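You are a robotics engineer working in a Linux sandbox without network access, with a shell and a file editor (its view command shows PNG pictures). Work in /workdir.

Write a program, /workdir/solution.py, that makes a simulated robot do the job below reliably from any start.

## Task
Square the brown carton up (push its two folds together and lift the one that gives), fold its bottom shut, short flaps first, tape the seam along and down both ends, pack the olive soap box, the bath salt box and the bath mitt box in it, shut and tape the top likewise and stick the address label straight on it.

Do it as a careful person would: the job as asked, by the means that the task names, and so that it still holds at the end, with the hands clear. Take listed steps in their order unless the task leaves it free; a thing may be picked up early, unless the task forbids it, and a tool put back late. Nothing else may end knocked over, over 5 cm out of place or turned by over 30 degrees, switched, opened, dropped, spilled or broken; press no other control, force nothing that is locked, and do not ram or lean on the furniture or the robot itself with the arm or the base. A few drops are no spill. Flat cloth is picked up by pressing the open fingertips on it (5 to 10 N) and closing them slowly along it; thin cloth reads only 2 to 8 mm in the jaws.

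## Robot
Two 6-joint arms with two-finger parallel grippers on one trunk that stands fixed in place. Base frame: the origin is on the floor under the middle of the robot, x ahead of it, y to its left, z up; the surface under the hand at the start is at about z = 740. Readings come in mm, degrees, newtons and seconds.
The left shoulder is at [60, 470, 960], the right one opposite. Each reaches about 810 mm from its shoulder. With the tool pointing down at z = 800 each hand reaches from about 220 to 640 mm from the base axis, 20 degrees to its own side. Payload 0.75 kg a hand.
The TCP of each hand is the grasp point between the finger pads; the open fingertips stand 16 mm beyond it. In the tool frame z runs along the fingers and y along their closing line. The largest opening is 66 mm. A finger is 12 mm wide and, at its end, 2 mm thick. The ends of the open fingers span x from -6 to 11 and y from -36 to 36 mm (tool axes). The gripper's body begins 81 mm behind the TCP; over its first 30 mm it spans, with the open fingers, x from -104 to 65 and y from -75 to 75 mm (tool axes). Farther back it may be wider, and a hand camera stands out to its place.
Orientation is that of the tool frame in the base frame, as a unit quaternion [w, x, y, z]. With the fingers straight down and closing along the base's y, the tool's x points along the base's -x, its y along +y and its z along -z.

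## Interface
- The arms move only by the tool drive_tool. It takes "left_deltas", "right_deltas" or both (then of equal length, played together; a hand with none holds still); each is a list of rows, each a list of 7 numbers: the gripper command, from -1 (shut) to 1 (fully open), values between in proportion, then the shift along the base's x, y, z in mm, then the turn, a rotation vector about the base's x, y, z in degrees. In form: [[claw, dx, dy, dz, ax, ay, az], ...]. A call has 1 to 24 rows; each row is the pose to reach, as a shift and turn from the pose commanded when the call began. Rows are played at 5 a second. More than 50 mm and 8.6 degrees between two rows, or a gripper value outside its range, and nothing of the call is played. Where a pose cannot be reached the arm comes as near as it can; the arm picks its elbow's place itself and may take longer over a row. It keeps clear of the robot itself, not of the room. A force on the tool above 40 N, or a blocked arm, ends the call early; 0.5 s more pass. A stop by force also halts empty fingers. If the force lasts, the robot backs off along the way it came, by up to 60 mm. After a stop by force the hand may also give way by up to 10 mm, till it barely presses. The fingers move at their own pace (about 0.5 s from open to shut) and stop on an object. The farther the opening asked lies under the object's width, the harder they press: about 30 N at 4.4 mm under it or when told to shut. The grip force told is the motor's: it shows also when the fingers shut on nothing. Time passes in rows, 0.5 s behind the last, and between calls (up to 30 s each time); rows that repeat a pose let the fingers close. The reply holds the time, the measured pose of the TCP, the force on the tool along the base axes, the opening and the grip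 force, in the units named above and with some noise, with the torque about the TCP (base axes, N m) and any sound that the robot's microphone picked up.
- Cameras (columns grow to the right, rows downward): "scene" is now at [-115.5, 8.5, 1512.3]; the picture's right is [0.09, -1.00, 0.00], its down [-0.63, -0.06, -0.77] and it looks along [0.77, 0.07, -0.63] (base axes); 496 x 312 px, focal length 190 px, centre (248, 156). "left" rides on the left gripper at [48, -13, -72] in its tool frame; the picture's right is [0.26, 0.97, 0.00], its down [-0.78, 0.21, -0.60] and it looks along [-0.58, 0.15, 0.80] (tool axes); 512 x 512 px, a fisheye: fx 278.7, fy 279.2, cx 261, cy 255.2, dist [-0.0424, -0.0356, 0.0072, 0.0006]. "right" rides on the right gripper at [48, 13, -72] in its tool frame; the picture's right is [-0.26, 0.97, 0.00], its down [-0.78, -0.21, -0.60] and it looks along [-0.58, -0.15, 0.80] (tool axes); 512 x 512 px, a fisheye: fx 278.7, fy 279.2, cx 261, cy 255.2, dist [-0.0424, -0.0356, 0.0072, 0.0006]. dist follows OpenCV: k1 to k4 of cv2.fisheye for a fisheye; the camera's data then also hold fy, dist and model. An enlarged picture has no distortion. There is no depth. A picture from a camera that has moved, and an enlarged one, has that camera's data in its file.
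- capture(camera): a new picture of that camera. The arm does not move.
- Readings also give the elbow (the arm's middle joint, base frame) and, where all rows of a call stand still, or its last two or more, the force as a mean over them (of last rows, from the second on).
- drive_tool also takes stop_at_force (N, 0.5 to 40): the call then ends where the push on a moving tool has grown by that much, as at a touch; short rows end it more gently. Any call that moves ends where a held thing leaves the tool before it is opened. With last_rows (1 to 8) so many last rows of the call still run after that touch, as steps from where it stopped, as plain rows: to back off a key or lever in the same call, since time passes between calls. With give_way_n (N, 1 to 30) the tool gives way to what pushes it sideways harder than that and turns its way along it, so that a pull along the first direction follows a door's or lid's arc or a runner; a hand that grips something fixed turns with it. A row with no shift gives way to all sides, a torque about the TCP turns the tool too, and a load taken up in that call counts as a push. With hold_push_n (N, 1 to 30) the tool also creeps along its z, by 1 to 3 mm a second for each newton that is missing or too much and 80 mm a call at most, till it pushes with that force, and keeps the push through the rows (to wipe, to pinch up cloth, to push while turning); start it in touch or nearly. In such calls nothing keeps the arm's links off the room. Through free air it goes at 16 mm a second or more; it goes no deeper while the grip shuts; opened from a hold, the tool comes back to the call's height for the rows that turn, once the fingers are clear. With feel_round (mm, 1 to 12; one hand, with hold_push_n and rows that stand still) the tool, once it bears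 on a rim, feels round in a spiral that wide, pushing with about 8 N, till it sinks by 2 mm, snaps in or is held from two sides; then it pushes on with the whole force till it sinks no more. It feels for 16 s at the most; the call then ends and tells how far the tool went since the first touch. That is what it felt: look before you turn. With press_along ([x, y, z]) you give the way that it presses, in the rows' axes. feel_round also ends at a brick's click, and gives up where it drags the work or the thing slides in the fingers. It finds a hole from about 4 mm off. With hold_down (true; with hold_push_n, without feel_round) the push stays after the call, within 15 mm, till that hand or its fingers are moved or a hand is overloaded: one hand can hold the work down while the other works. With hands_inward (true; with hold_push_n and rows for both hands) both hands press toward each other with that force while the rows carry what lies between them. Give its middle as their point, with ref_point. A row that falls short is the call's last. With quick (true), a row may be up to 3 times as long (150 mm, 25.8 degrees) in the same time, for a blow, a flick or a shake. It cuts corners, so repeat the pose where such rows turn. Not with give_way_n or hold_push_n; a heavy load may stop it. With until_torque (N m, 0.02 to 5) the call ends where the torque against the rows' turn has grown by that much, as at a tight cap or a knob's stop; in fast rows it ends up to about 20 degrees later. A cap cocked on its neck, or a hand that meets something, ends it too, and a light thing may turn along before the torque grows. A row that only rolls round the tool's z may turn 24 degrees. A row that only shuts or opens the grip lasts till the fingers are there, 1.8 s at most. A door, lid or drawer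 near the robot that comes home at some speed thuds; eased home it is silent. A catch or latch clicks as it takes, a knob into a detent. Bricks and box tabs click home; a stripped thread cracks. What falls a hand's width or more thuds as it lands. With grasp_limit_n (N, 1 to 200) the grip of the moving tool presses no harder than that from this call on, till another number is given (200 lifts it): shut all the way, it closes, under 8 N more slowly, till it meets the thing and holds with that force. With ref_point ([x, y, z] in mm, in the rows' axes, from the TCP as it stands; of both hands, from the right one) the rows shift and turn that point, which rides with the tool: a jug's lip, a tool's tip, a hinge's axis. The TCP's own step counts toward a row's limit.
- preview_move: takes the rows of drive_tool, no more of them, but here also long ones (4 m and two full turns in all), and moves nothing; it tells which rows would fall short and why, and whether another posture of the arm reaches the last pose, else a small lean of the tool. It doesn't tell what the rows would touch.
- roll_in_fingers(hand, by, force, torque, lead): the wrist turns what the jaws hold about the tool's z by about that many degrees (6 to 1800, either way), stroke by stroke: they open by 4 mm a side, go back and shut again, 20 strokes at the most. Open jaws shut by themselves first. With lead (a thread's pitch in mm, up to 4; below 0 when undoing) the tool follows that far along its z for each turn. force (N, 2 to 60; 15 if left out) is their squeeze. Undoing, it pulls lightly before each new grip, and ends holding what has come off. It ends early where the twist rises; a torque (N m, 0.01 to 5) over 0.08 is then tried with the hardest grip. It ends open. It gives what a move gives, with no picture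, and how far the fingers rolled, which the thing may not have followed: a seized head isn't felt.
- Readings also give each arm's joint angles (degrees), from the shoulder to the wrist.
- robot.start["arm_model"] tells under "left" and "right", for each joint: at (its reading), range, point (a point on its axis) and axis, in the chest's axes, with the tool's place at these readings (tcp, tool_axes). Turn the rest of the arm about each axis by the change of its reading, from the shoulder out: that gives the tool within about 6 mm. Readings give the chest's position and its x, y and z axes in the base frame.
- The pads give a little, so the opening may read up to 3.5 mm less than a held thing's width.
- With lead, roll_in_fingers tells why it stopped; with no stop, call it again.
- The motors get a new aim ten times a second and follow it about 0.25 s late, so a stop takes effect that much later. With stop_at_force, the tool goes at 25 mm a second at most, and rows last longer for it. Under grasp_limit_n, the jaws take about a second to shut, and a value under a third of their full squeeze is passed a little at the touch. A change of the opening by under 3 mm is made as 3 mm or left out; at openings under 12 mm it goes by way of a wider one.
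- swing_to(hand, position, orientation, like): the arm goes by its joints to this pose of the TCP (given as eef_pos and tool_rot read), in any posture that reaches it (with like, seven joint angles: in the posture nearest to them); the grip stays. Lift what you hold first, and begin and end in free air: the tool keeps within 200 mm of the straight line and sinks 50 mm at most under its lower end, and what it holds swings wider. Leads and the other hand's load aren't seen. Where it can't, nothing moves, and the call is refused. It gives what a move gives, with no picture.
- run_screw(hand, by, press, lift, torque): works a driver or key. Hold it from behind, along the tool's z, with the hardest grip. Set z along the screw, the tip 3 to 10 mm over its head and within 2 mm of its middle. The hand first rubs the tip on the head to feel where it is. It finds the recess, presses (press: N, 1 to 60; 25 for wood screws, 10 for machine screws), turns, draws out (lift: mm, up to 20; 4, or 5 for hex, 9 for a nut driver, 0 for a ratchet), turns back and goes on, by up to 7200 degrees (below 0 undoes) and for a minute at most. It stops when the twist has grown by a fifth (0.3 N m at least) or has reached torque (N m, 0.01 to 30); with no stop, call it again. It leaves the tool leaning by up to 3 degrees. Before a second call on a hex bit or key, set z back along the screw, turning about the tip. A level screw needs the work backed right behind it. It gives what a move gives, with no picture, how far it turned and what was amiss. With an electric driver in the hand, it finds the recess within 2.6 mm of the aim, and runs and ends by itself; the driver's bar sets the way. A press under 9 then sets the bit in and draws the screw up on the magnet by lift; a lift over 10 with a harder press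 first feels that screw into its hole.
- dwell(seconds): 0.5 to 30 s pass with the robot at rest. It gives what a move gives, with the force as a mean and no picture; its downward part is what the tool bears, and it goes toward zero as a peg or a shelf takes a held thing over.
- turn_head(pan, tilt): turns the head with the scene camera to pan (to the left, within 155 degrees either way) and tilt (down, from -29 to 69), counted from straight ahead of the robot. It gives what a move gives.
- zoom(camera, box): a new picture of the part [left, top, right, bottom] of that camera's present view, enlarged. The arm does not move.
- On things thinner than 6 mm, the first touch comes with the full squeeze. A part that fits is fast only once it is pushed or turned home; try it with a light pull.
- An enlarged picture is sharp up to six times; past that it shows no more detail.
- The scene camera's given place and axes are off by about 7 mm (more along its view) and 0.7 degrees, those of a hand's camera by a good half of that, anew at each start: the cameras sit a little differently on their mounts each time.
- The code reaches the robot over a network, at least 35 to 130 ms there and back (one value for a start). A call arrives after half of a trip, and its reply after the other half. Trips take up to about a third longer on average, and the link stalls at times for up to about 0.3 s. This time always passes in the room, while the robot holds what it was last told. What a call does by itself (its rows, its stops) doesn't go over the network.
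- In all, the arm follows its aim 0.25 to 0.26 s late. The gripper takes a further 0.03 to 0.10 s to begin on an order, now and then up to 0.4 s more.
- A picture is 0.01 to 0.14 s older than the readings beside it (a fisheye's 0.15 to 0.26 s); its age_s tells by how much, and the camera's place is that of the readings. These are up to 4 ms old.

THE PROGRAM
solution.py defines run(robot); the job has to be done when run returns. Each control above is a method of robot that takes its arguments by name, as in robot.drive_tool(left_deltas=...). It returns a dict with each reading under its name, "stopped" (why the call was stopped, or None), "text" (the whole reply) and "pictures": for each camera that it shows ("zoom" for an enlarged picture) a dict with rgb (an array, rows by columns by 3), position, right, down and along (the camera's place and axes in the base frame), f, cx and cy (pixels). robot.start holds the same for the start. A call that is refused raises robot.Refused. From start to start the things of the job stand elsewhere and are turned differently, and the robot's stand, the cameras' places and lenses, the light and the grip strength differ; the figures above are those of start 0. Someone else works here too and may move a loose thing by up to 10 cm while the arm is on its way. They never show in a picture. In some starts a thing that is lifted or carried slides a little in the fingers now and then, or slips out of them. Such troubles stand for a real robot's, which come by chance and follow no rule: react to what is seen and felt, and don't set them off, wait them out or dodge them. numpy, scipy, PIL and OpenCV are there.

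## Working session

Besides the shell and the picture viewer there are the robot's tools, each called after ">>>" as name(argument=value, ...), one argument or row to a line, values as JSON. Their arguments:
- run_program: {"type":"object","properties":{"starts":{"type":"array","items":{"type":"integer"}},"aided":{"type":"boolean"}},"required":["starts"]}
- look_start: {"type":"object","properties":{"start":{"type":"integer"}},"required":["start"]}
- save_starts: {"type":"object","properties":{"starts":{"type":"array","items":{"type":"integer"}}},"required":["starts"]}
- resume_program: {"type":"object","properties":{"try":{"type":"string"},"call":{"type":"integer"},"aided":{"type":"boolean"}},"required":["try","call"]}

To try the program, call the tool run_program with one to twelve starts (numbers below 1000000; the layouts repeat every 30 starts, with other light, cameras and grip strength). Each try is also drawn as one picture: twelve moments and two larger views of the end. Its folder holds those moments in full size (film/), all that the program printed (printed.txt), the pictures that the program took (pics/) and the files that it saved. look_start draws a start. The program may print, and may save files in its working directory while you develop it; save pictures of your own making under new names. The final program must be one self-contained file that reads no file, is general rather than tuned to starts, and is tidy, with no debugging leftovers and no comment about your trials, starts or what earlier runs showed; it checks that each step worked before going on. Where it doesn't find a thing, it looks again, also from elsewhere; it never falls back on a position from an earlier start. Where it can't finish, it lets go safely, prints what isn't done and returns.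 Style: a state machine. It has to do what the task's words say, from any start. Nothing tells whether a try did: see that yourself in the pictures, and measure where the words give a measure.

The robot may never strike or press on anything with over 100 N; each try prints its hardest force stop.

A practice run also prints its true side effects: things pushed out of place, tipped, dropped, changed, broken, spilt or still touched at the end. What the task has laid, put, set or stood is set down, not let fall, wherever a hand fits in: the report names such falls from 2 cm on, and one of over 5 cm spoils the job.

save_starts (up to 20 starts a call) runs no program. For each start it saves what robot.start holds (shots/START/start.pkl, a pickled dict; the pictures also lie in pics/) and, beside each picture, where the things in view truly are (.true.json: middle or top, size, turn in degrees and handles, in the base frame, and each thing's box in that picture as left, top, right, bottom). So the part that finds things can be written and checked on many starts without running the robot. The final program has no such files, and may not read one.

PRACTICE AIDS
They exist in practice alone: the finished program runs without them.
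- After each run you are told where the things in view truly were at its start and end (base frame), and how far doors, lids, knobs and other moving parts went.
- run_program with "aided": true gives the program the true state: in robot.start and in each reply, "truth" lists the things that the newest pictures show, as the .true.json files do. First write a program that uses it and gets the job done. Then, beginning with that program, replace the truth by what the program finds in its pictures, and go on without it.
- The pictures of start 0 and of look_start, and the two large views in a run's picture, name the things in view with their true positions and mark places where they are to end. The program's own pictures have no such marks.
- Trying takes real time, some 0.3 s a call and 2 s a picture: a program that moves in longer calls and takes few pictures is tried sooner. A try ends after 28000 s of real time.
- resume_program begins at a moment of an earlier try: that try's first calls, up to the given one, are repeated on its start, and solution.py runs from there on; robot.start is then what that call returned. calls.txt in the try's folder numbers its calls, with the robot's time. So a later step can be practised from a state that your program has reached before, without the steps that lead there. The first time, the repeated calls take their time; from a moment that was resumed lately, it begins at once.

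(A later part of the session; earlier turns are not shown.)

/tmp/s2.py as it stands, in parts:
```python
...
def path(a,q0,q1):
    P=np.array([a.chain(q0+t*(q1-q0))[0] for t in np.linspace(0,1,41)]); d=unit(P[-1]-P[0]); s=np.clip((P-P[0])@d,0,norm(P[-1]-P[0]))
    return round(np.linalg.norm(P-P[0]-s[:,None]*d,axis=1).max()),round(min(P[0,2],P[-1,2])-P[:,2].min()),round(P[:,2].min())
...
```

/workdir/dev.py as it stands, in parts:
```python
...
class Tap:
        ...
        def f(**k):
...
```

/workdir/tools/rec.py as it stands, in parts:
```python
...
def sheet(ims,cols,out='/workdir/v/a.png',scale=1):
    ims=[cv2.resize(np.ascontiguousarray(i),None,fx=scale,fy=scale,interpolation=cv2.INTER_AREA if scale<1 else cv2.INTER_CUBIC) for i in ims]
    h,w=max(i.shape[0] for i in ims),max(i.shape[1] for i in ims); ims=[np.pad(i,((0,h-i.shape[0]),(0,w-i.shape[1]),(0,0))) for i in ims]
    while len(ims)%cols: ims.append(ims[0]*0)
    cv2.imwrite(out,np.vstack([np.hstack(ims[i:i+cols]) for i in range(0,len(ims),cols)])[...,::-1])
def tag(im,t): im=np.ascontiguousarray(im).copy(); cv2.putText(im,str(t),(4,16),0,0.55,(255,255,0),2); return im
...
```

>>> run_program(
  starts=[948396,411469,811171,837692,619962,273557,434487,503885,731422,298990],
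)

```text
start 948396: the program ran to its end; ended at 1044 s after 570 calls; force stops 0; side effects: none; picture: runs/110_start948396/film.png
truly, at the start (base frame, mm): brown carton middle [372.0, 65.0, 742.0], turned -95.0 degrees; olive soap box middle [434.0, 441.0, 776.0], turned -156.0 degrees; brown carton inside top [330.0, 69.0, 813.0], turned -95.0 degrees; bath salt box middle [430.0, 353.0, 781.0], turned -156.0 degrees; bath mitt box middle [493.0, 296.0, 779.0], turned -156.0 degrees; address label middle [432.0, -455.0, 815.0], turned -90.0 degrees; gift board middle [448.0, 361.0, 744.0], turned -156.0 degrees; brown carton back bottom flap middle [275.0, -67.0, 751.0], turned to 0.0 degrees (shut 90.0, open 0.0); brown carton back wall middle [358.0, -75.0, 751.0], turned to 178.0 degrees (shut 90.0, open 0.0); brown carton front bottom flap middle [288.0, 73.0, 742.0], turned to 0.0 degrees (shut 90.0, open 0.0); brown carton left bottom flap middle [295.0, 102.0, 748.0], turned to 0.0 degrees (shut 90.0, open 0.0); brown carton back top flap middle [442.0, -83.0, 751.0], turned to 0.0 degrees (shut 90.0, open 0.0); brown carton left wall middle [375.0, 95.0, 748.0], turned to 2.0 degrees (shut 90.0, open 0.0); brown carton front top flap middle [455.0, 57.0, 742.0], turned to 0.0 degrees (shut 90.0, open 0.0); brown carton left top flap middle [454.0, 87.0, 748.0], turned to 0.0 degrees (shut 90.0, open 0.0); red tape gun middle [420.0, -310.0, 769.0], turned 0.0 degrees
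truly, at the end (base frame, mm): brown carton middle [324.0, -41.0, 790.0], turned 151.0 degrees; olive soap box middle [350.0, 10.0, 771.0], turned 62.0 degrees; brown carton inside top [358.0, 22.0, 748.0], turned 151.0 degrees; bath salt box middle [400.0, -24.0, 780.0], turned 62.0 degrees; bath mitt box middle [307.0, 38.0, 778.0], turned 62.0 degrees; address label middle [356.0, -21.0, 840.0], turned -120.0 degrees; label feeder middle [470.0, -455.0, 777.0], turned -90.0 degrees
truly, parts that move: brown carton back bottom flap turns from 90 (shut) to 0 (open) degrees: 0 at the start, -84.7 to 90.4 on the way, 90 at the end; brown carton back wall turns from 90 (shut) to 0 (open) degrees: 178 at the start, 45 to 178 on the way, 90.5 at the end; brown carton front bottom flap turns from 90 (shut) to 0 (open) degrees: 0 at the start, -1.3 to 90.7 on the way, 90 at the end; brown carton left bottom flap turns from 90 (shut) to 0 (open) degrees: 0 at the start, 0 to 122 on the way, 89.7 at the end; brown carton back top flap turns from 90 (shut) to 0 (open) degrees: 0 at the start, -1.5 to 90.3 on the way, 90.3 at the end; brown carton left wall turns from 90 (shut) to 0 (open) degrees: 2 at the start, 2 to 135 on the way, 89.5 at the end; brown carton front top flap turns from 90 (shut) to 0 (open) degrees: 0 at the start, -0.9 to 90.7 on the way, 90.3 at the end; brown carton left top flap turns from 90 (shut) to 0 (open) degrees: 0 at the start, -0.2 to 107 on the way, 89.9 at the end

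start 411469: the program ran to its end; ended at 1021 s after 559 calls; force stops 0; side effects: none; picture: runs/110_start411469/film.png
truly, at the start (base frame, mm): brown carton middle [433.0, 194.0, 742.0], turned -85.0 degrees; olive soap box middle [508.0, 499.0, 776.0], turned 121.0 degrees; brown carton inside top [392.0, 190.0, 813.0], turned -85.0 degrees; bath salt box middle [420.0, 493.0, 781.0], turned 121.0 degrees; bath mitt box middle [371.0, 423.0, 779.0], turned 121.0 degrees; address label middle [473.0, -387.0, 815.0], turned -96.0 degrees; brown carton back bottom flap middle [362.0, 47.0, 751.0], turned to 0.0 degrees (shut 90.0, open 0.0); brown carton back wall middle [446.0, 54.0, 751.0], turned to 178.0 degrees (shut 90.0, open 0.0); brown carton front bottom flap middle [350.0, 186.0, 742.0], turned to 0.0 degrees (shut 90.0, open 0.0); brown carton left bottom flap middle [351.0, 217.0, 748.0], turned to 0.0 degrees (shut 90.0, open 0.0); brown carton back top flap middle [529.0, 61.0, 751.0], turned to 0.0 degrees (shut 90.0, open 0.0); brown carton left wall middle [431.0, 224.0, 748.0], turned to 2.0 degrees (shut 90.0, open 0.0); gift board middle [430.0, 476.0, 744.0], turned 121.0 degrees; brown carton front top flap middle [517.0, 201.0, 742.0], turned to 0.0 degrees (shut 90.0, open 0.0); red tape gun middle [464.0, -230.0, 769.0], turned 2.0 degrees; brown carton left top flap middle [510.0, 230.0, 748.0], turned to 0.0 degrees (shut 90.0, open 0.0)
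truly, at the end (base frame, mm): brown carton middle [326.0, -45.0, 790.0], turned 152.0 degrees; olive soap box middle [350.0, 13.0, 771.0], turned 63.0 degrees; brown carton inside top [359.0, 19.0, 748.0], turned 152.0 degrees; bath salt box middle [403.0, -27.0, 780.0], turned 63.0 degrees; bath mitt box middle [309.0, 38.0, 778.0], turned 63.0 degrees; address label middle [354.0, -25.0, 840.0], turned -119.0 degrees; gift board middle [430.0, 476.0, 744.0], turned 121.0 degrees
truly, parts that move: brown carton back bottom flap turns from 90 (shut) to 0 (open) degrees: 0 at the start, -80.3 to 90.4 on the way, 90 at the end; brown carton back wall turns from 90 (shut) to 0 (open) degrees: 178 at the start, 45 to 178 on the way, 90.7 at the end; brown carton front bottom flap turns from 90 (shut) to 0 (open) degrees: 0 at the start, -1.7 to 90.7 on the way, 90 at the end; brown carton left bottom flap turns from 90 (shut) to 0 (open) degrees: 0 at the start, 0 to 120.7 on the way, 89.7 at the end; brown carton back top flap turns from 90 (shut) to 0 (open) degrees: 0 at the start, -0.8 to 90.3 on the way, 90.3 at the end; brown carton left wall turns from 90 (shut) to 0 (open) degrees: 2 at the start, 2 to 135 on the way, 89.3 at the end; brown carton front top flap turns from 90 (shut) to 0 (open) degrees: 0 at the start, -1.5 to 90.7 on the way, 90.3 at the end; brown carton left top flap turns from 90 (shut) to 0 (open) degrees: 0 at the start, -1.6 to 107.2 on the way, 89.9 at the end

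start 811171: the program ran to its end; ended at 813 s after 487 calls; force stops 0; side effects: none; picture: runs/110_start811171/film.png
truly, at the start (base frame, mm): olive soap box middle [603.0, 348.0, 776.0], turned 19.0 degrees; brown carton inside top [472.0, 128.0, 813.0], turned -95.0 degrees; bath salt box middle [616.0, 435.0, 781.0], turned 19.0 degrees; bath mitt box middle [558.0, 497.0, 779.0], turned 19.0 degrees; address label middle [478.0, -431.0, 815.0], turned -99.0 degrees; brown carton back bottom flap middle [417.0, -7.0, 751.0], turned to 0.0 degrees (shut 90.0, open 0.0); brown carton back wall middle [500.0, -15.0, 751.0], turned to 178.0 degrees (shut 90.0, open 0.0); brown carton front bottom flap middle [430.0, 132.0, 742.0], turned to 0.0 degrees (shut 90.0, open 0.0); brown carton left bottom flap middle [437.0, 161.0, 748.0], turned to 0.0 degrees (shut 90.0, open 0.0); brown carton back top flap middle [584.0, -23.0, 751.0], turned to 0.0 degrees (shut 90.0, open 0.0); brown carton left wall middle [516.0, 154.0, 748.0], turned to 2.0 degrees (shut 90.0, open 0.0); brown carton front top flap middle [597.0, 116.0, 742.0], turned to 0.0 degrees (shut 90.0, open 0.0); red tape gun middle [531.0, -242.0, 769.0], turned -1.0 degrees; brown carton left top flap middle [596.0, 147.0, 748.0], turned to 0.0 degrees (shut 90.0, open 0.0); gift board middle [597.0, 428.0, 744.0], turned 19.0 degrees
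truly, at the end (base frame, mm): brown carton middle [351.0, -59.0, 790.0], turned 151.0 degrees; olive soap box middle [385.0, -4.0, 772.0], turned -119.0 degrees; brown carton inside top [386.0, 4.0, 748.0], turned 151.0 degrees; bath salt box middle [438.0, -50.0, 780.0], turned -118.0 degrees; bath mitt box middle [571.0, 461.0, 763.0], turned 20.0 degrees; address label middle [478.0, -431.0, 815.0], turned -99.0 degrees
truly, parts that move: brown carton back bottom flap turns from 90 (shut) to 0 (open) degrees: 0 at the start, -96.3 to 90.4 on the way, 90.2 at the end; brown carton back wall turns from 90 (shut) to 0 (open) degrees: 178 at the start, 45 to 178 on the way, 90.4 at the end; brown carton front bottom flap turns from 90 (shut) to 0 (open) degrees: 0 at the start, -1.4 to 90.6 on the way, 90.2 at the end; brown carton left bottom flap turns from 90 (shut) to 0 (open) degrees: 0 at the start, 0 to 122 on the way, 89.8 at the end; brown carton back top flap turns from 90 (shut) to 0 (open) degrees: 0 at the start, -0.2 to 1.8 on the way, 0.1 at the end; brown carton left wall turns from 90 (shut) to 0 (open) degrees: 2 at the start, 2 to 135 on the way, 89.6 at the end; brown carton front top flap turns from 90 (shut) to 0 (open) degrees: 0 at the start, -0.7 to 2.7 on the way, 1.3 at the end; brown carton left top flap turns from 90 (shut) to 0 (open) degrees: 0 at the start, 0 to 0 on the way, 0 at the end
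take box: a move was stopped (stopped in row 3 (left hand): the held thing left the tool; the commanded pose is now the measured one)
take box: a move was stopped (stopped in row 4 (left hand): the held thing left the tool; the commanded pose is now the measured one)
take box: the bath mitt box is not between the fingers
take box: the bath mitt box is not between the fingers
take box: the bath mitt box is not between the fingers
Not done: pack the bath mitt box, fold the top shut, tape the top, stick the label on

start 837692: the program ran to its end; ended at 990 s after 571 calls; force stops 0; side effects: none; picture: runs/110_start837692/film.png
truly, at the start (base frame, mm): brown carton middle [478.0, 77.0, 742.0], turned -108.0 degrees; olive soap box middle [475.0, 310.0, 776.0], turned 98.0 degrees; brown carton inside top [437.0, 89.0, 813.0], turned -108.0 degrees; bath salt box middle [392.0, 340.0, 781.0], turned 98.0 degrees; bath mitt box middle [320.0, 294.0, 779.0], turned 98.0 degrees; address label middle [467.0, -453.0, 815.0], turned -77.0 degrees; brown carton back bottom flap middle [355.0, -31.0, 751.0], turned to 0.0 degrees (shut 90.0, open 0.0); brown carton back wall middle [435.0, -57.0, 751.0], turned to 178.0 degrees (shut 90.0, open 0.0); gift board middle [395.0, 320.0, 744.0], turned 98.0 degrees; brown carton front bottom flap middle [398.0, 102.0, 742.0], turned to 0.0 degrees (shut 90.0, open 0.0); brown carton back top flap middle [515.0, -82.0, 751.0], turned to 0.0 degrees (shut 90.0, open 0.0); brown carton left bottom flap middle [410.0, 129.0, 748.0], turned to 0.0 degrees (shut 90.0, open 0.0); brown carton left wall middle [487.0, 105.0, 748.0], turned to 2.0 degrees (shut 90.0, open 0.0); brown carton front top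 flap middle [557.0, 51.0, 742.0], turned to 0.0 degrees (shut 90.0, open 0.0); brown carton left top flap middle [563.0, 81.0, 748.0], turned to 0.0 degrees (shut 90.0, open 0.0); red tape gun middle [479.0, -286.0, 769.0], turned -3.0 degrees
truly, at the end (base frame, mm): brown carton middle [321.0, -42.0, 790.0], turned 151.0 degrees; olive soap box middle [350.0, 11.0, 771.0], turned 62.0 degrees; brown carton inside top [355.0, 20.0, 748.0], turned 151.0 degrees; bath salt box middle [400.0, -23.0, 780.0], turned 62.0 degrees; bath mitt box middle [304.0, 40.0, 778.0], turned 62.0 degrees; address label middle [356.0, -19.0, 840.0], turned -118.0 degrees
truly, parts that move: brown carton back bottom flap turns from 90 (shut) to 0 (open) degrees: 0 at the start, -82.7 to 90.4 on the way, 90 at the end; brown carton back wall turns from 90 (shut) to 0 (open) degrees: 178 at the start, 45 to 178 on the way, 91.4 at the end; brown carton front bottom flap turns from 90 (shut) to 0 (open) degrees: 0 at the start, -1.3 to 90.7 on the way, 90 at the end; brown carton back top flap turns from 90 (shut) to 0 (open) degrees: 0 at the start, -1.1 to 90.4 on the way, 90.3 at the end; brown carton left bottom flap turns from 90 (shut) to 0 (open) degrees: 0 at the start, 0 to 120.9 on the way, 89.7 at the end; brown carton left wall turns from 90 (shut) to 0 (open) degrees: 2 at the start, 2 to 135 on the way, 88.6 at the end; brown carton front top flap turns from 90 (shut) to 0 (open) degrees: 0 at the start, -0.9 to 90.7 on the way, 90.3 at the end; brown carton left top flap turns from 90 (shut) to 0 (open) degrees: 0 at the start, 0 to 107.5 on the way, 89.9 at the end
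take box: a move was stopped (stopped in row 1 (left hand): the held thing left the tool; the commanded pose is now the measured one)

start 619962: the program ran to its end; ended at 1010 s after 579 calls; force stops 0; side effects: none; picture: runs/110_start619962/film.png
truly, at the start (base frame, mm): brown carton middle [385.0, 28.0, 742.0], turned -84.0 degrees; olive soap box middle [571.0, 327.0, 776.0], turned 115.0 degrees; brown carton inside top [343.0, 24.0, 813.0], turned -84.0 degrees; bath salt box middle [484.0, 330.0, 781.0], turned 115.0 degrees; bath mitt box middle [428.0, 266.0, 779.0], turned 115.0 degrees; address label middle [405.0, -483.0, 815.0], turned -67.0 degrees; brown carton back bottom flap middle [317.0, -120.0, 751.0], turned to 0.0 degrees (shut 90.0, open 0.0); brown carton back wall middle [400.0, -111.0, 751.0], turned to 178.0 degrees (shut 90.0, open 0.0); brown carton front bottom flap middle [302.0, 19.0, 742.0], turned to 0.0 degrees (shut 90.0, open 0.0); brown carton back top flap middle [484.0, -102.0, 751.0], turned to 0.0 degrees (shut 90.0, open 0.0); brown carton left bottom flap middle [302.0, 49.0, 748.0], turned to 0.0 degrees (shut 90.0, open 0.0); brown carton left wall middle [382.0, 58.0, 748.0], turned to 2.0 degrees (shut 90.0, open 0.0); brown carton front top flap middle [468.0, 38.0, 742.0], turned to 0.0 degrees (shut 90.0, open 0.0); brown carton left top flap middle [461.0, 67.0, 748.0], turned to 0.0 degrees (shut 90.0, open 0.0); gift board middle [492.0, 312.0, 744.0], turned 115.0 degrees; red tape gun middle [446.0, -283.0, 769.0], turned -7.0 degrees
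truly, at the end (base frame, mm): brown carton middle [327.0, -38.0, 790.0], turned 151.0 degrees; olive soap box middle [357.0, 13.0, 771.0], turned 61.0 degrees; brown carton inside top [362.0, 25.0, 748.0], turned 151.0 degrees; bath salt box middle [403.0, -24.0, 780.0], turned 61.0 degrees; bath mitt box middle [310.0, 47.0, 778.0], turned 62.0 degrees; address label middle [363.0, -15.0, 840.0], turned -118.0 degrees; label feeder middle [440.0, -468.0, 777.0], turned -67.0 degrees
truly, parts that move: brown carton back bottom flap turns from 90 (shut) to 0 (open) degrees: 0 at the start, -98.9 to 90.4 on the way, 90 at the end; brown carton back wall turns from 90 (shut) to 0 (open) degrees: 178 at the start, 45 to 178 on the way, 91.3 at the end; brown carton front bottom flap turns from 90 (shut) to 0 (open) degrees: 0 at the start, -1.4 to 90.5 on the way, 90 at the end; brown carton back top flap turns from 90 (shut) to 0 (open) degrees: 0 at the start, -1.1 to 90.3 on the way, 90.3 at the end; brown carton left bottom flap turns from 90 (shut) to 0 (open) degrees: 0 at the start, 0 to 126.3 on the way, 89.7 at the end; brown carton left wall turns from 90 (shut) to 0 (open) degrees: 2 at the start, 2 to 135 on the way, 88.7 at the end; brown carton front top flap turns from 90 (shut) to 0 (open) degrees: 0 at the start, -1.2 to 90.8 on the way, 90.3 at the end; brown carton left top flap turns from 90 (shut) to 0 (open) degrees: 0 at the start, 0 to 107.3 on the way, 90 at the end

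start 273557: the program ran to its end; ended at 1056 s after 610 calls; force stops 0; side effects: none; picture: runs/110_start273557/film.png
truly, at the start (base frame, mm): olive soap box middle [650.0, 329.0, 776.0], turned 40.0 degrees; brown carton inside top [444.0, 80.0, 813.0], turned -92.0 degrees; bath salt box middle [630.0, 415.0, 781.0], turned 40.0 degrees; bath mitt box middle [553.0, 452.0, 779.0], turned 40.0 degrees; address label middle [466.0, -434.0, 815.0], turned -78.0 degrees; brown carton back bottom flap middle [398.0, -58.0, 751.0], turned to 0.0 degrees (shut 90.0, open 0.0); brown carton back wall middle [481.0, -61.0, 751.0], turned to 178.0 degrees (shut 90.0, open 0.0); brown carton front bottom flap middle [402.0, 81.0, 742.0], turned to 0.0 degrees (shut 90.0, open 0.0); brown carton left bottom flap middle [407.0, 111.0, 748.0], turned to 0.0 degrees (shut 90.0, open 0.0); brown carton left wall middle [487.0, 109.0, 748.0], turned to 2.0 degrees (shut 90.0, open 0.0); brown carton back top flap middle [565.0, -64.0, 751.0], turned to 0.0 degrees (shut 90.0, open 0.0); brown carton front top flap middle [569.0, 76.0, 742.0], turned to 0.0 degrees (shut 90.0, open 0.0); red tape gun middle [496.0, -234.0, 769.0], turned -4.0 degrees; brown carton left top flap middle [566.0, 107.0, 748.0], turned to 0.0 degrees (shut 90.0, open 0.0)
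truly, at the end (base frame, mm): brown carton middle [349.0, -52.0, 790.0], turned 151.0 degrees; olive soap box middle [378.0, 0.0, 771.0], turned -120.0 degrees; brown carton inside top [384.0, 10.0, 748.0], turned 151.0 degrees; bath salt box middle [431.0, -33.0, 780.0], turned -120.0 degrees; bath mitt box middle [334.0, 27.0, 778.0], turned -120.0 degrees; address label middle [369.0, -19.0, 840.0], turned -119.0 degrees
truly, parts that move: brown carton back bottom flap turns from 90 (shut) to 0 (open) degrees: 0 at the start, -92.2 to 90.3 on the way, 90 at the end; brown carton back wall turns from 90 (shut) to 0 (open) degrees: 178 at the start, 45 to 178 on the way, 90.3 at the end; brown carton front bottom flap turns from 90 (shut) to 0 (open) degrees: 0 at the start, -1.3 to 90.7 on the way, 90 at the end; brown carton left bottom flap turns from 90 (shut) to 0 (open) degrees: 0 at the start, 0 to 122.5 on the way, 89.7 at the end; brown carton left wall turns from 90 (shut) to 0 (open) degrees: 2 at the start, 2 to 135 on the way, 89.7 at the end; brown carton back top flap turns from 90 (shut) to 0 (open) degrees: 0 at the start, -1.5 to 90.4 on the way, 90.3 at the end; brown carton front top flap turns from 90 (shut) to 0 (open) degrees: 0 at the start, -0.5 to 90.7 on the way, 90.3 at the end; brown carton left top flap turns from 90 (shut) to 0 (open) degrees: 0 at the start, 0 to 107.7 on the way, 89.9 at the end

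start 434487: the program ran to its end; ended at 997 s after 577 calls; force stops 0; side effects: none; picture: runs/110_start434487/film.png
truly, at the start (base frame, mm): brown carton middle [497.0, 167.0, 742.0], turned -85.0 degrees; olive soap box middle [502.0, 553.0, 776.0], turned 170.0 degrees; brown carton inside top [455.0, 164.0, 813.0], turned -85.0 degrees; bath salt box middle [450.0, 483.0, 781.0], turned 170.0 degrees; bath mitt box middle [471.0, 401.0, 779.0], turned 170.0 degrees; address label middle [506.0, -309.0, 815.0], turned -102.0 degrees; brown carton back bottom flap middle [425.0, 21.0, 751.0], turned to 0.0 degrees (shut 90.0, open 0.0); brown carton back wall middle [509.0, 28.0, 751.0], turned to 178.0 degrees (shut 90.0, open 0.0); brown carton front bottom flap middle [414.0, 160.0, 742.0], turned to 0.0 degrees (shut 90.0, open 0.0); brown carton left bottom flap middle [415.0, 191.0, 748.0], turned to 0.0 degrees (shut 90.0, open 0.0); red tape gun middle [512.0, -141.0, 769.0], turned 10.0 degrees; gift board middle [469.0, 480.0, 744.0], turned 170.0 degrees; brown carton left wall middle [495.0, 197.0, 748.0], turned to 2.0 degrees (shut 90.0, open 0.0); brown carton back top flap middle [592.0, 35.0, 751.0], turned to 0.0 degrees (shut 90.0, open 0.0); brown carton front top flap middle [581.0, 174.0, 742.0], turned to 0.0 degrees (shut 90.0, open 0.0); brown carton left top flap middle [574.0, 204.0, 748.0], turned to 0.0 degrees (shut 90.0, open 0.0)
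truly, at the end (base frame, mm): brown carton middle [358.0, -15.0, 790.0], turned 153.0 degrees; olive soap box middle [384.0, 41.0, 771.0], turned 63.0 degrees; brown carton inside top [390.0, 49.0, 748.0], turned 153.0 degrees; bath salt box middle [436.0, 6.0, 780.0], turned 63.0 degrees; bath mitt box middle [342.0, 67.0, 778.0], turned 63.0 degrees; address label middle [363.0, 22.0, 840.0], turned -117.0 degrees; gift board middle [469.0, 480.0, 744.0], turned 170.0 degrees
truly, parts that move: brown carton back bottom flap turns from 90 (shut) to 0 (open) degrees: 0 at the start, -72.5 to 90.3 on the way, 90 at the end; brown carton back wall turns from 90 (shut) to 0 (open) degrees: 178 at the start, 45 to 178 on the way, 91.6 at the end; brown carton front bottom flap turns from 90 (shut) to 0 (open) degrees: 0 at the start, -1.5 to 90.6 on the way, 90 at the end; brown carton left bottom flap turns from 90 (shut) to 0 (open) degrees: 0 at the start, 0 to 120.8 on the way, 89.7 at the end; brown carton left wall turns from 90 (shut) to 0 (open) degrees: 2 at the start, 2 to 135 on the way, 88.4 at the end; brown carton back top flap turns from 90 (shut) to 0 (open) degrees: 0 at the start, -2.1 to 90.4 on the way, 90.3 at the end; brown carton front top flap turns from 90 (shut) to 0 (open) degrees: 0 at the start, -1.6 to 90.6 on the way, 90.3 at the end; brown carton left top flap turns from 90 (shut) to 0 (open) degrees: 0 at the start, -1.3 to 104.2 on the way, 89.9 at the end

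start 503885: the program ran to its end; ended at 280 s after 201 calls; force stops 0; side effects: none; picture: runs/110_start503885/film.png
truly, at the start (base frame, mm): brown carton middle [410.0, 78.0, 742.0], turned -97.0 degrees; olive soap box middle [418.0, 435.0, 776.0], turned 142.0 degrees; brown carton inside top [368.0, 83.0, 813.0], turned -97.0 degrees; bath salt box middle [339.0, 397.0, 781.0], turned 142.0 degrees; bath mitt box middle [319.0, 314.0, 779.0], turned 142.0 degrees; address label middle [405.0, -412.0, 815.0], turned -83.0 degrees; brown carton back bottom flap middle [310.0, -51.0, 751.0], turned to 0.0 degrees (shut 90.0, open 0.0); brown carton back wall middle [394.0, -61.0, 751.0], turned to 178.0 degrees (shut 90.0, open 0.0); brown carton back top flap middle [477.0, -71.0, 751.0], turned to 0.0 degrees (shut 90.0, open 0.0); brown carton front bottom flap middle [327.0, 88.0, 742.0], turned to 0.0 degrees (shut 90.0, open 0.0); brown carton left bottom flap middle [334.0, 117.0, 748.0], turned to 0.0 degrees (shut 90.0, open 0.0); brown carton left wall middle [413.0, 108.0, 748.0], turned to 2.0 degrees (shut 90.0, open 0.0); red tape gun middle [424.0, -241.0, 769.0], turned 3.0 degrees; gift board middle [355.0, 385.0, 744.0], turned 142.0 degrees; brown carton front top flap middle [493.0, 68.0, 742.0], turned to 0.0 degrees (shut 90.0, open 0.0); brown carton left top flap middle [493.0, 98.0, 748.0], turned to 0.0 degrees (shut 90.0, open 0.0)
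truly, at the end (base frame, mm): brown carton middle [453.0, 146.0, 742.0], turned -88.0 degrees; olive soap box middle [418.0, 435.0, 776.0], turned 142.0 degrees; brown carton inside top [411.0, 144.0, 814.0], turned -88.0 degrees; bath salt box middle [339.0, 397.0, 781.0], turned 142.0 degrees; bath mitt box middle [319.0, 314.0, 779.0], turned 142.0 degrees; address label middle [405.0, -412.0, 815.0], turned -83.0 degrees
truly, parts that move: brown carton back bottom flap turns from 90 (shut) to 0 (open) degrees: 0 at the start, -82 to 28.3 on the way, 5.1 at the end; brown carton back wall turns from 90 (shut) to 0 (open) degrees: 178 at the start, 88.3 to 178 on the way, 136.8 at the end; brown carton back top flap turns from 90 (shut) to 0 (open) degrees: 0 at the start, -1.4 to 0 on the way, -1.1 at the end; brown carton front bottom flap turns from 90 (shut) to 0 (open) degrees: 0 at the start, -0.5 to 0.7 on the way, -0.5 at the end; brown carton left bottom flap turns from 90 (shut) to 0 (open) degrees: 0 at the start, -0.4 to 0 on the way, -0.4 at the end; brown carton left wall turns from 90 (shut) to 0 (open) degrees: 2 at the start, 2 to 91.7 on the way, 43.2 at the end; brown carton front top flap turns from 90 (shut) to 0 (open) degrees: 0 at the start, -1.3 to 0.2 on the way, 0.2 at the end; brown carton left top flap turns from 90 (shut) to 0 (open) degrees: 0 at the start, 0 to 0 on the way, 0 at the end
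open carton: the carton has stayed flat
make room: the work is out of the left arm's reach
make room: the work is out of the left arm's reach
make room: the work is out of the left arm's reach
make room: the work is out of the left arm's reach
Not done: square the carton up, fold the bottom shut, tape the bottom, pack the olive soap box, pack the bath salt box, pack the bath mitt box, fold the top shut, tape the top, stick the label on

start 731422: the program ran to its end; ended at 1153 s after 659 calls; force stops 0; side effects: none; picture: runs/110_start731422/film.png
truly, at the start (base frame, mm): brown carton middle [403.0, 146.0, 742.0], turned -94.0 degrees; olive soap box middle [463.0, 521.0, 776.0], turned -180.0 degrees; brown carton inside top [361.0, 149.0, 813.0], turned -94.0 degrees; bath salt box middle [423.0, 443.0, 781.0], turned -180.0 degrees; bath mitt box middle [458.0, 365.0, 779.0], turned -180.0 degrees; address label middle [365.0, -369.0, 815.0], turned -95.0 degrees; brown carton back bottom flap middle [310.0, 13.0, 751.0], turned to 0.0 degrees (shut 90.0, open 0.0); brown carton back wall middle [393.0, 7.0, 751.0], turned to 178.0 degrees (shut 90.0, open 0.0); gift board middle [443.0, 443.0, 744.0], turned -180.0 degrees; brown carton front bottom flap middle [320.0, 152.0, 742.0], turned to 0.0 degrees (shut 90.0, open 0.0); brown carton left bottom flap middle [326.0, 182.0, 748.0], turned to 0.0 degrees (shut 90.0, open 0.0); brown carton back top flap middle [477.0, 1.0, 751.0], turned to 0.0 degrees (shut 90.0, open 0.0); brown carton left wall middle [405.0, 176.0, 748.0], turned to 2.0 degrees (shut 90.0, open 0.0); brown carton front top flap middle [487.0, 140.0, 742.0], turned to 0.0 degrees (shut 90.0, open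 0.0); brown carton left top flap middle [485.0, 170.0, 748.0], turned to 0.0 degrees (shut 90.0, open 0.0); red tape gun middle [445.0, -190.0, 769.0], turned 8.0 degrees
truly, at the end (base frame, mm): brown carton middle [335.0, -49.0, 790.0], turned 153.0 degrees; olive soap box middle [360.0, 4.0, 771.0], turned 64.0 degrees; brown carton inside top [368.0, 15.0, 748.0], turned 153.0 degrees; bath salt box middle [420.0, -34.0, 780.0], turned 63.0 degrees; bath mitt box middle [322.0, 28.0, 778.0], turned 64.0 degrees; address label middle [362.0, -22.0, 840.0], turned -118.0 degrees
truly, parts that move: brown carton back bottom flap turns from 90 (shut) to 0 (open) degrees: 0 at the start, -73.3 to 90.4 on the way, 90 at the end; brown carton back wall turns from 90 (shut) to 0 (open) degrees: 178 at the start, 45 to 178 on the way, 89.6 at the end; brown carton front bottom flap turns from 90 (shut) to 0 (open) degrees: 0 at the start, -1.5 to 90.8 on the way, 90 at the end; brown carton left bottom flap turns from 90 (shut) to 0 (open) degrees: 0 at the start, 0 to 125 on the way, 89.7 at the end; brown carton back top flap turns from 90 (shut) to 0 (open) degrees: 0 at the start, -2.4 to 90.3 on the way, 90.3 at the end; brown carton left wall turns from 90 (shut) to 0 (open) degrees: 2 at the start, 2 to 135 on the way, 90.4 at the end; brown carton front top flap turns from 90 (shut) to 0 (open) degrees: 0 at the start, -1.8 to 91 on the way, 90.3 at the end; brown carton left top flap turns from 90 (shut) to 0 (open) degrees: 0 at the start, -2.8 to 108.5 on the way, 89.9 at the end

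start 298990: the program ran to its end; ended at 1025 s after 579 calls; force stops 0; side effects: none; picture: runs/110_start298990/film.png
truly, at the start (base frame, mm): brown carton middle [433.0, 193.0, 742.0], turned -76.0 degrees; olive soap box middle [399.0, 567.0, 776.0], turned -103.0 degrees; brown carton inside top [392.0, 183.0, 813.0], turned -76.0 degrees; bath salt box middle [467.0, 511.0, 781.0], turned -103.0 degrees; bath mitt box middle [550.0, 528.0, 779.0], turned -103.0 degrees; address label middle [432.0, -325.0, 815.0], turned -81.0 degrees; brown carton back bottom flap middle [385.0, 37.0, 751.0], turned to 0.0 degrees (shut 90.0, open 0.0); brown carton back wall middle [466.0, 57.0, 751.0], turned to 178.0 degrees (shut 90.0, open 0.0); brown carton front bottom flap middle [352.0, 173.0, 742.0], turned to 0.0 degrees (shut 90.0, open 0.0); red tape gun middle [426.0, -163.0, 769.0], turned -2.0 degrees; brown carton left bottom flap middle [348.0, 203.0, 748.0], turned to 0.0 degrees (shut 90.0, open 0.0); brown carton back top flap middle [548.0, 77.0, 751.0], turned to 0.0 degrees (shut 90.0, open 0.0); brown carton left wall middle [426.0, 222.0, 748.0], turned to 2.0 degrees (shut 90.0, open 0.0); brown carton front top flap middle [514.0, 213.0, 742.0], turned to 0.0 degrees (shut 90.0, open 0.0); brown carton left top flap middle [503.0, 241.0, 748.0], turned to 0.0 degrees (shut 90.0, open 0.0); gift board middle [471.0, 530.0, 744.0], turned -103.0 degrees
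truly, at the end (base frame, mm): brown carton middle [324.0, -30.0, 790.0], turned 152.0 degrees; olive soap box middle [349.0, 23.0, 771.0], turned 64.0 degrees; brown carton inside top [357.0, 33.0, 748.0], turned 152.0 degrees; bath salt box middle [403.0, -14.0, 780.0], turned 63.0 degrees; bath mitt box middle [307.0, 52.0, 778.0], turned 63.0 degrees; address label middle [355.0, -8.0, 840.0], turned -119.0 degrees; gift board middle [471.0, 530.0, 744.0], turned -103.0 degrees
truly, parts that move: brown carton back bottom flap turns from 90 (shut) to 0 (open) degrees: 0 at the start, -77.8 to 90.4 on the way, 90 at the end; brown carton back wall turns from 90 (shut) to 0 (open) degrees: 178 at the start, 45 to 178 on the way, 90.8 at the end; brown carton front bottom flap turns from 90 (shut) to 0 (open) degrees: 0 at the start, -1.3 to 90.6 on the way, 90 at the end; brown carton left bottom flap turns from 90 (shut) to 0 (open) degrees: 0 at the start, 0 to 122.8 on the way, 89.7 at the end; brown carton back top flap turns from 90 (shut) to 0 (open) degrees: 0 at the start, -1.4 to 90.4 on the way, 90.3 at the end; brown carton left wall turns from 90 (shut) to 0 (open) degrees: 2 at the start, 2 to 135 on the way, 89.2 at the end; brown carton front top flap turns from 90 (shut) to 0 (open) degrees: 0 at the start, -0.5 to 90.8 on the way, 90.3 at the end; brown carton left top flap turns from 90 (shut) to 0 (open) degrees: 0 at the start, -2.2 to 107.8 on the way, 89.9 at the end
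```

```bash
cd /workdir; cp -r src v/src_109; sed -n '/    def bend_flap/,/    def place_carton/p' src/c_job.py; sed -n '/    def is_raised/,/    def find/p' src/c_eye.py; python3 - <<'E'
import sys; sys.path.insert(0,'/workdir/tools')
from rec import *
ims=[]
fs=[f for f in sorted(glob.glob('/workdir/runs/110_start503885/pics/*_zoom.png')) if int(f[-12:-9])>90][:20]
ims+=[tag(cv2.resize(cv2.imread(f)[...,::-1],(300,189),interpolation=cv2.INTER_AREA),f[-12:-9]) for f in fs]
sheet(ims,5)
E
```

```text
    def bend_flap(self, goal, push, ajar):
        """Hold the flat carton down and bend its upper bottom flap up: by its edge, or from below if it is ajar."""
        rig, left, right, carton = self.rig, self.left, self.right, self.carton
        _, v, _ = carton.axes.T
        hold, = choose(right, ([tip_at(spot, tool(bearing(spot - right.shoulder) + 25, tilt), grip=SHUT)]
                               for spot in (carton.point(along, 5, 20) for along in (80, 110, 140))
                               for tilt in (35, 42, 48, 54)))
        self.arrive(right, hold)
        self.confirm_carton()
        self.touch_down(right, hold.pos + TIP * hold.rot[:, 2] - 11.5 * EZ, hold.rot)
        rig.press(right, -23 * EZ)

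        hinge = carton.point(60, -HEIGHT / 2, 0)
        beside = hinge - (FLAP + 14) * v - CARD * EZ
        rot = choose(left, ([tip_at(point, tool(bearing(v) + aside, tilt, roll)) for point in (beside, beside + 90 * EZ, hinge + FLAP * EZ)]
                            for roll in (90, -90) for aside in (0, -15, -30, -42, -54, -66) for tilt in (44, 38, 32)))[0].rot

        def arc(angle, radius, inward=0.0, onward=0.0):
            out, on = sin(angle) * EZ - cos(angle) * v, sin(angle) * v + cos(angle) * EZ
            return tip_at(hinge + 5.6 * EZ + radius * out, rot, onward * on - inward * out)

        self.arrive(left, tip_at(beside + 18 * EZ, rot, grip=SHUT))
        if ajar:
            rig.go(left, arc(8, FLAP + 12), arc(12, FLAP - 8), step=5)
        else:
            hinge[2] = self.touch_down(left, beside + 1.4 * EZ, rot, table=True) - 1.4
            rig.go(left, tip_at(hinge - (FLAP + 12) * v + 8 * EZ, rot), step=4)
            rig.settle(left, tolerance=1.5)
            rig.go(left, tip_at(hinge - (FLAP - 6) * v + 8 * EZ, rot), tip_at(hinge - (FLAP - 6) * v + 8 * EZ, rot, 3 * v),
                   tip_at(hinge - (FLAP - 6) * v + 3.6 * EZ, rot, 3 * v), step=3)
            hinge += v * ((left.tip - hinge) @ v + FLAP - 1)
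        rig.go(left, *(arc(a, FLAP - 5, 4, min(push, a / 4)) for a in (6, 15, 25, 35, 45, 60, 75, goal)[2 * ajar:]), step=4)
        rig.go(left, *(arc(a, FLAP - 9) for a in (75, 60, 45, 30)), step=7)
        rig.go(left, arc(25, FLAP + 16))
        rig.relax(right)
        rig.move({right: Aim(right.aim.pos + 90 * EZ), left: Aim(left.aim.pos + 60 * EZ)})
        self.stand_back(carton.with_flaps({BACK_BOTTOM: -41.0}), BACK_BOTTOM)

    def raise_flap(self):
        """Bare the lower bottom flap, by which the carton can then be pinned."""
        if self.eye.is_raised(self.carton, BACK_BOTTOM):
            return "open_carton" if self.carton.flaps[BACK_BOTTOM] < -LEAST_FOLD else "raise_flap_further"
        self.bend_flap(90, 4, ajar=False)
        return "raise_flap"

    def raise_flap_further(self):
        self.bend_flap(102, 7, ajar=True)
        return "open_carton"

    def shear(self, goal, hold=0):
        """Pin the front flap, push the right fold toward the left one and lift it, till the walls stand at goal."""
        rig, left, right, carton = self.rig, self.left, self.right, self.carton
        u, v, _ = carton.axes.T
        flat = carton.shear < 10
        spot = carton.point(62 if flat else 5, -HEIGHT / 2 - FLAP + 10, 1.4)

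        def pinning(rot):
            """The fingertips dig into the card, so they are twisted out of it and drawn off its edge."""
            upright, twisted = turn(np.cross(EZ, v), 7) @ rot, rolled(rot, -28 * np.sign(rot[2, 1]))
            return [tip_at(spot - 24 * v + 90 * EZ, rot), tip_at(spot - 18 * v + 26 * EZ, rot, grip=SHUT),
                    tip_at(spot, rot, -PIN_FORCE * EZ), tip_at(spot, rot, -6 * EZ), tip_at(spot, twisted, -6 * EZ),
                    tip_at(spot + 2 * EZ, twisted), tip_at(spot + 5 * EZ, rot, grip=jaws(12)), tip_at(spot + 5 * EZ - 16 * v, upright),
                    tip_at(spot + 26 * EZ - 22 * v, upright), tip_at(spot + 232 * EZ - 34 * v, upright)]

        def overhang(rot):
            """How far the hand reaches over the fingertips, where the raised flap has to pass."""
            return max(((HAND_CORNERS - TIP * EZ) @ rot.T @ v).max(), -18) * flat

        rots = [tool(bearing(v) + aside, tilt, roll) for roll in (90, -90)
                for aside in (0, -12, -22, -32, -42, -52, -60) for tilt in (47, 44, 41, 38, 35)]
        before = choose(left, map(pinning, sorted(rots, key=overhang)), easy=48 if flat else EASY_BEND)[1]
        print("  pin", round(spot[0]), round(overhang(before.rot)))
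        self.arrive(left, before)
        self.confirm_carton()
        spot[2] = self.touch_down(left, spot, before.rot)
        rig.press(left, -PIN_FORCE * EZ)

        hinge = carton.point(LENGTH / 2, -34 if flat else -20, 0)

        def arc(angle, radius, inward=0.0, onward=0.0):
            out, on = cos(angle) * u + sin(angle) * EZ, cos(angle) * EZ - sin(angle) * u
            toward = np.interp(angle, (10, 90), (bearing(-u), bearing(hinge - right.shoulder) + 15))
            rot = tool(toward, np.interp(angle, (2, 12, 60, 140), (7, 18, 35, 55) if flat else (42, 42, 42, 55)), 90)
            return tip_at(hinge + radius * out, rot, onward * on - inward * out, SHUT)

        push = 7 + 2 * self.attempt

        def lift(angle):
            if not flat:
                return arc(angle - np.interp(angle, (50, 80), (5, 2)), WIDTH - 12, np.interp(angle, (25, 70), (2, 0)), 3)
            radius, inward, onward = (np.interp(angle, (25, 70), ends) for ends in ((WIDTH, WIDTH - 12), (push, 0), (2, 3)))
            return arc(angle - np.interp(angle, (0, 60), (0, 2)), radius, inward, onward)

        def braced(route, pin=left.aim.load):
            return {right: route, left: [Aim(load=pin + wrench(0.4 * flat * max(-aim.load[:3] @ u - 3, 0) * u)) for aim in route]}

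        if flat:
            start = arc(0, WIDTH + 13)
            self.arrive(right, replace(start, pos=start.pos + 10 * EZ))
            hinge[2] = self.touch_down(right, hinge + (WIDTH + 13) * u - CARD * EZ, start.rot, table=True) + CARD
            rig.go(right, arc(0.4, WIDTH + 12), step=4)
            rig.settle(right)
            rig.go(right, arc(0.4, WIDTH), arc(0.4, WIDTH, 6), step=4)
            hinge += u * np.clip((right.tip - hinge) @ u - WIDTH - 2, -10, 10)
            rig.move(braced([arc(0.4, WIDTH, push), lift(5), lift(10)]), step=4)
        else:
            over_gun = (hinge + (WIDTH + 34) * u)[1] < self.lane.gun_side
            below = max(carton.shear - 12, over_gun * (24 - 2 * self.attempt))
            self.arrive(right, arc(below, WIDTH + 24 if carton.shear < 60 else WIDTH - 12))
            rig.go(right, arc(below + 1, WIDTH - 12), step=8)
        rig.move(braced([lift(a) for a in np.linspace(max(carton.shear, 10), goal, 12)[1:]]), step=7, pause=2)
        if hold:
            rig.wait(hold)
        note(self, "pushed")
        rest = goal - SPRING_BACK
        rig.go(right, *(arc(a, WIDTH - 10) for a in np.linspace(goal, rest - 14, 6)[1:]), arc(rest - 14, WIDTH + 25), step=14)
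        *loosening, drawn, clear, high = pinning(before.rot)[3:]
        rig.go(left, *loosening, pause=2)
        rig.go(left, drawn, clear, step=8)
        rig.move({right: Aim(right.aim.pos + 70 * EZ), left: high})
        if flat:
            self.eye.calibrate()
        self.stand_back(replace(carton, shear=rest), BACK_BOTTOM)

    def open_carton(self):
        self.shear(98)
        if self.carton.shear < 20:
            raise Trouble("the carton has stayed flat")
        return "make_room"

    def carry_by_flap(self, flap, goal, lift):
        """Take the carton by a long flap and set it down as goal."""
        rig, left, carton = self.rig, self.left, self.carton
        hinge, along, out, normal = carton.flap_frame(flap)
        u = unit(along) * np.sign(along @ (hinge - left.shoulder))
        hinge = hinge + u * ((carton.middle - hinge) @ u)

        def route(splay, aside):
            rot = tool_along(-out * cos(splay) + u * sin(splay), normal)
            point = hinge + 45 * out - aside * u

            def carried(share, height):
                spin, middle = between(carton, goal, share, height)
                return Aim(middle + spin @ (point - carton.middle), spin @ rot, SHUT)

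            return [Aim(point - 55 * rot[:, 2], rot, jaws(46), NO_LOAD), Aim(point),
                    *(carried(share, lift) for share in np.linspace(0, 1, 7)), carried(1, min(lift, 8)), carried(1, -2)]

        before, grasp, *carried = choose(left, (route(splay, aside) for aside in (0, 25, 50) for splay in (15, 8, 25, 0, 35)))
        self.arrive(left, before, 70)
        self.confirm_carton()
        rig.go(left, grasp, step=14)
        rig.grip(left, SHUT)
        if not 0.8 < left.width < 8:
            raise Trouble("the flap is not between the fingers")
        self.held = "carton", [left]
        rig.go(left, *carried[:-2], step=18, swivel=5)
        note(self, "carried")
        rig.go(left, *carried[-2:], step=6)
        rig.grip(left, jaws(30))
        self.held = None
        rig.shift(left, -55 * left.aim.rot[:, 2], step=14)

    def make_room(self):
        goal = replace(self.carton, origin=self.lane.squaring_place(), axes=turn(EZ, -90))
        if self.carton.is_near(goal, 15 * self.attempt, 5 * self.attempt):
            return "square"
        self.carry_by_flap(BACK_BOTTOM, goal, 25)
        self.rig.shift(self.left, 40 * EZ)
        self.stand_back(goal)
        return "make_room"

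    def square(self):
        self.shear(OVER_SQUARE, hold=28)
        return "stand_up" if self.carton.shear > LEAST_SQUARE else "make_room"

    def stand_up(self):
        self.tick("square the carton up")
        goal = self.carton.standing(*self.lane.taping_place(), bottom_up=True)
        self.carry_by_flap(BACK_BOTTOM, goal, 70)
        self.stand_back(goal, BACK_BOTTOM)
        return "place_carton"

    def place_carton(self):
    def is_raised(self, carton, flap):
        """Whether a flap of the flat carton casts a shadow on the one below it."""
        picture = self.look(carton.middle, 300)
        hinge, along, out, _ = carton.with_flaps({flap: 0.0}).flap_frame(flap)
        points = hinge + np.linspace(-0.35, 0.35, 15)[:, None] * along + np.arange(-60, 58, 3)[:, None, None] * out
        light = picture.values(picture.light, points).mean(axis=1)
        print("  shadow", round(float(np.median(light) - light.min()), 2))
        return np.median(light) - light.min() > 0.5

    def find(self, name, colour, place, half_width, fit, least_share):
```

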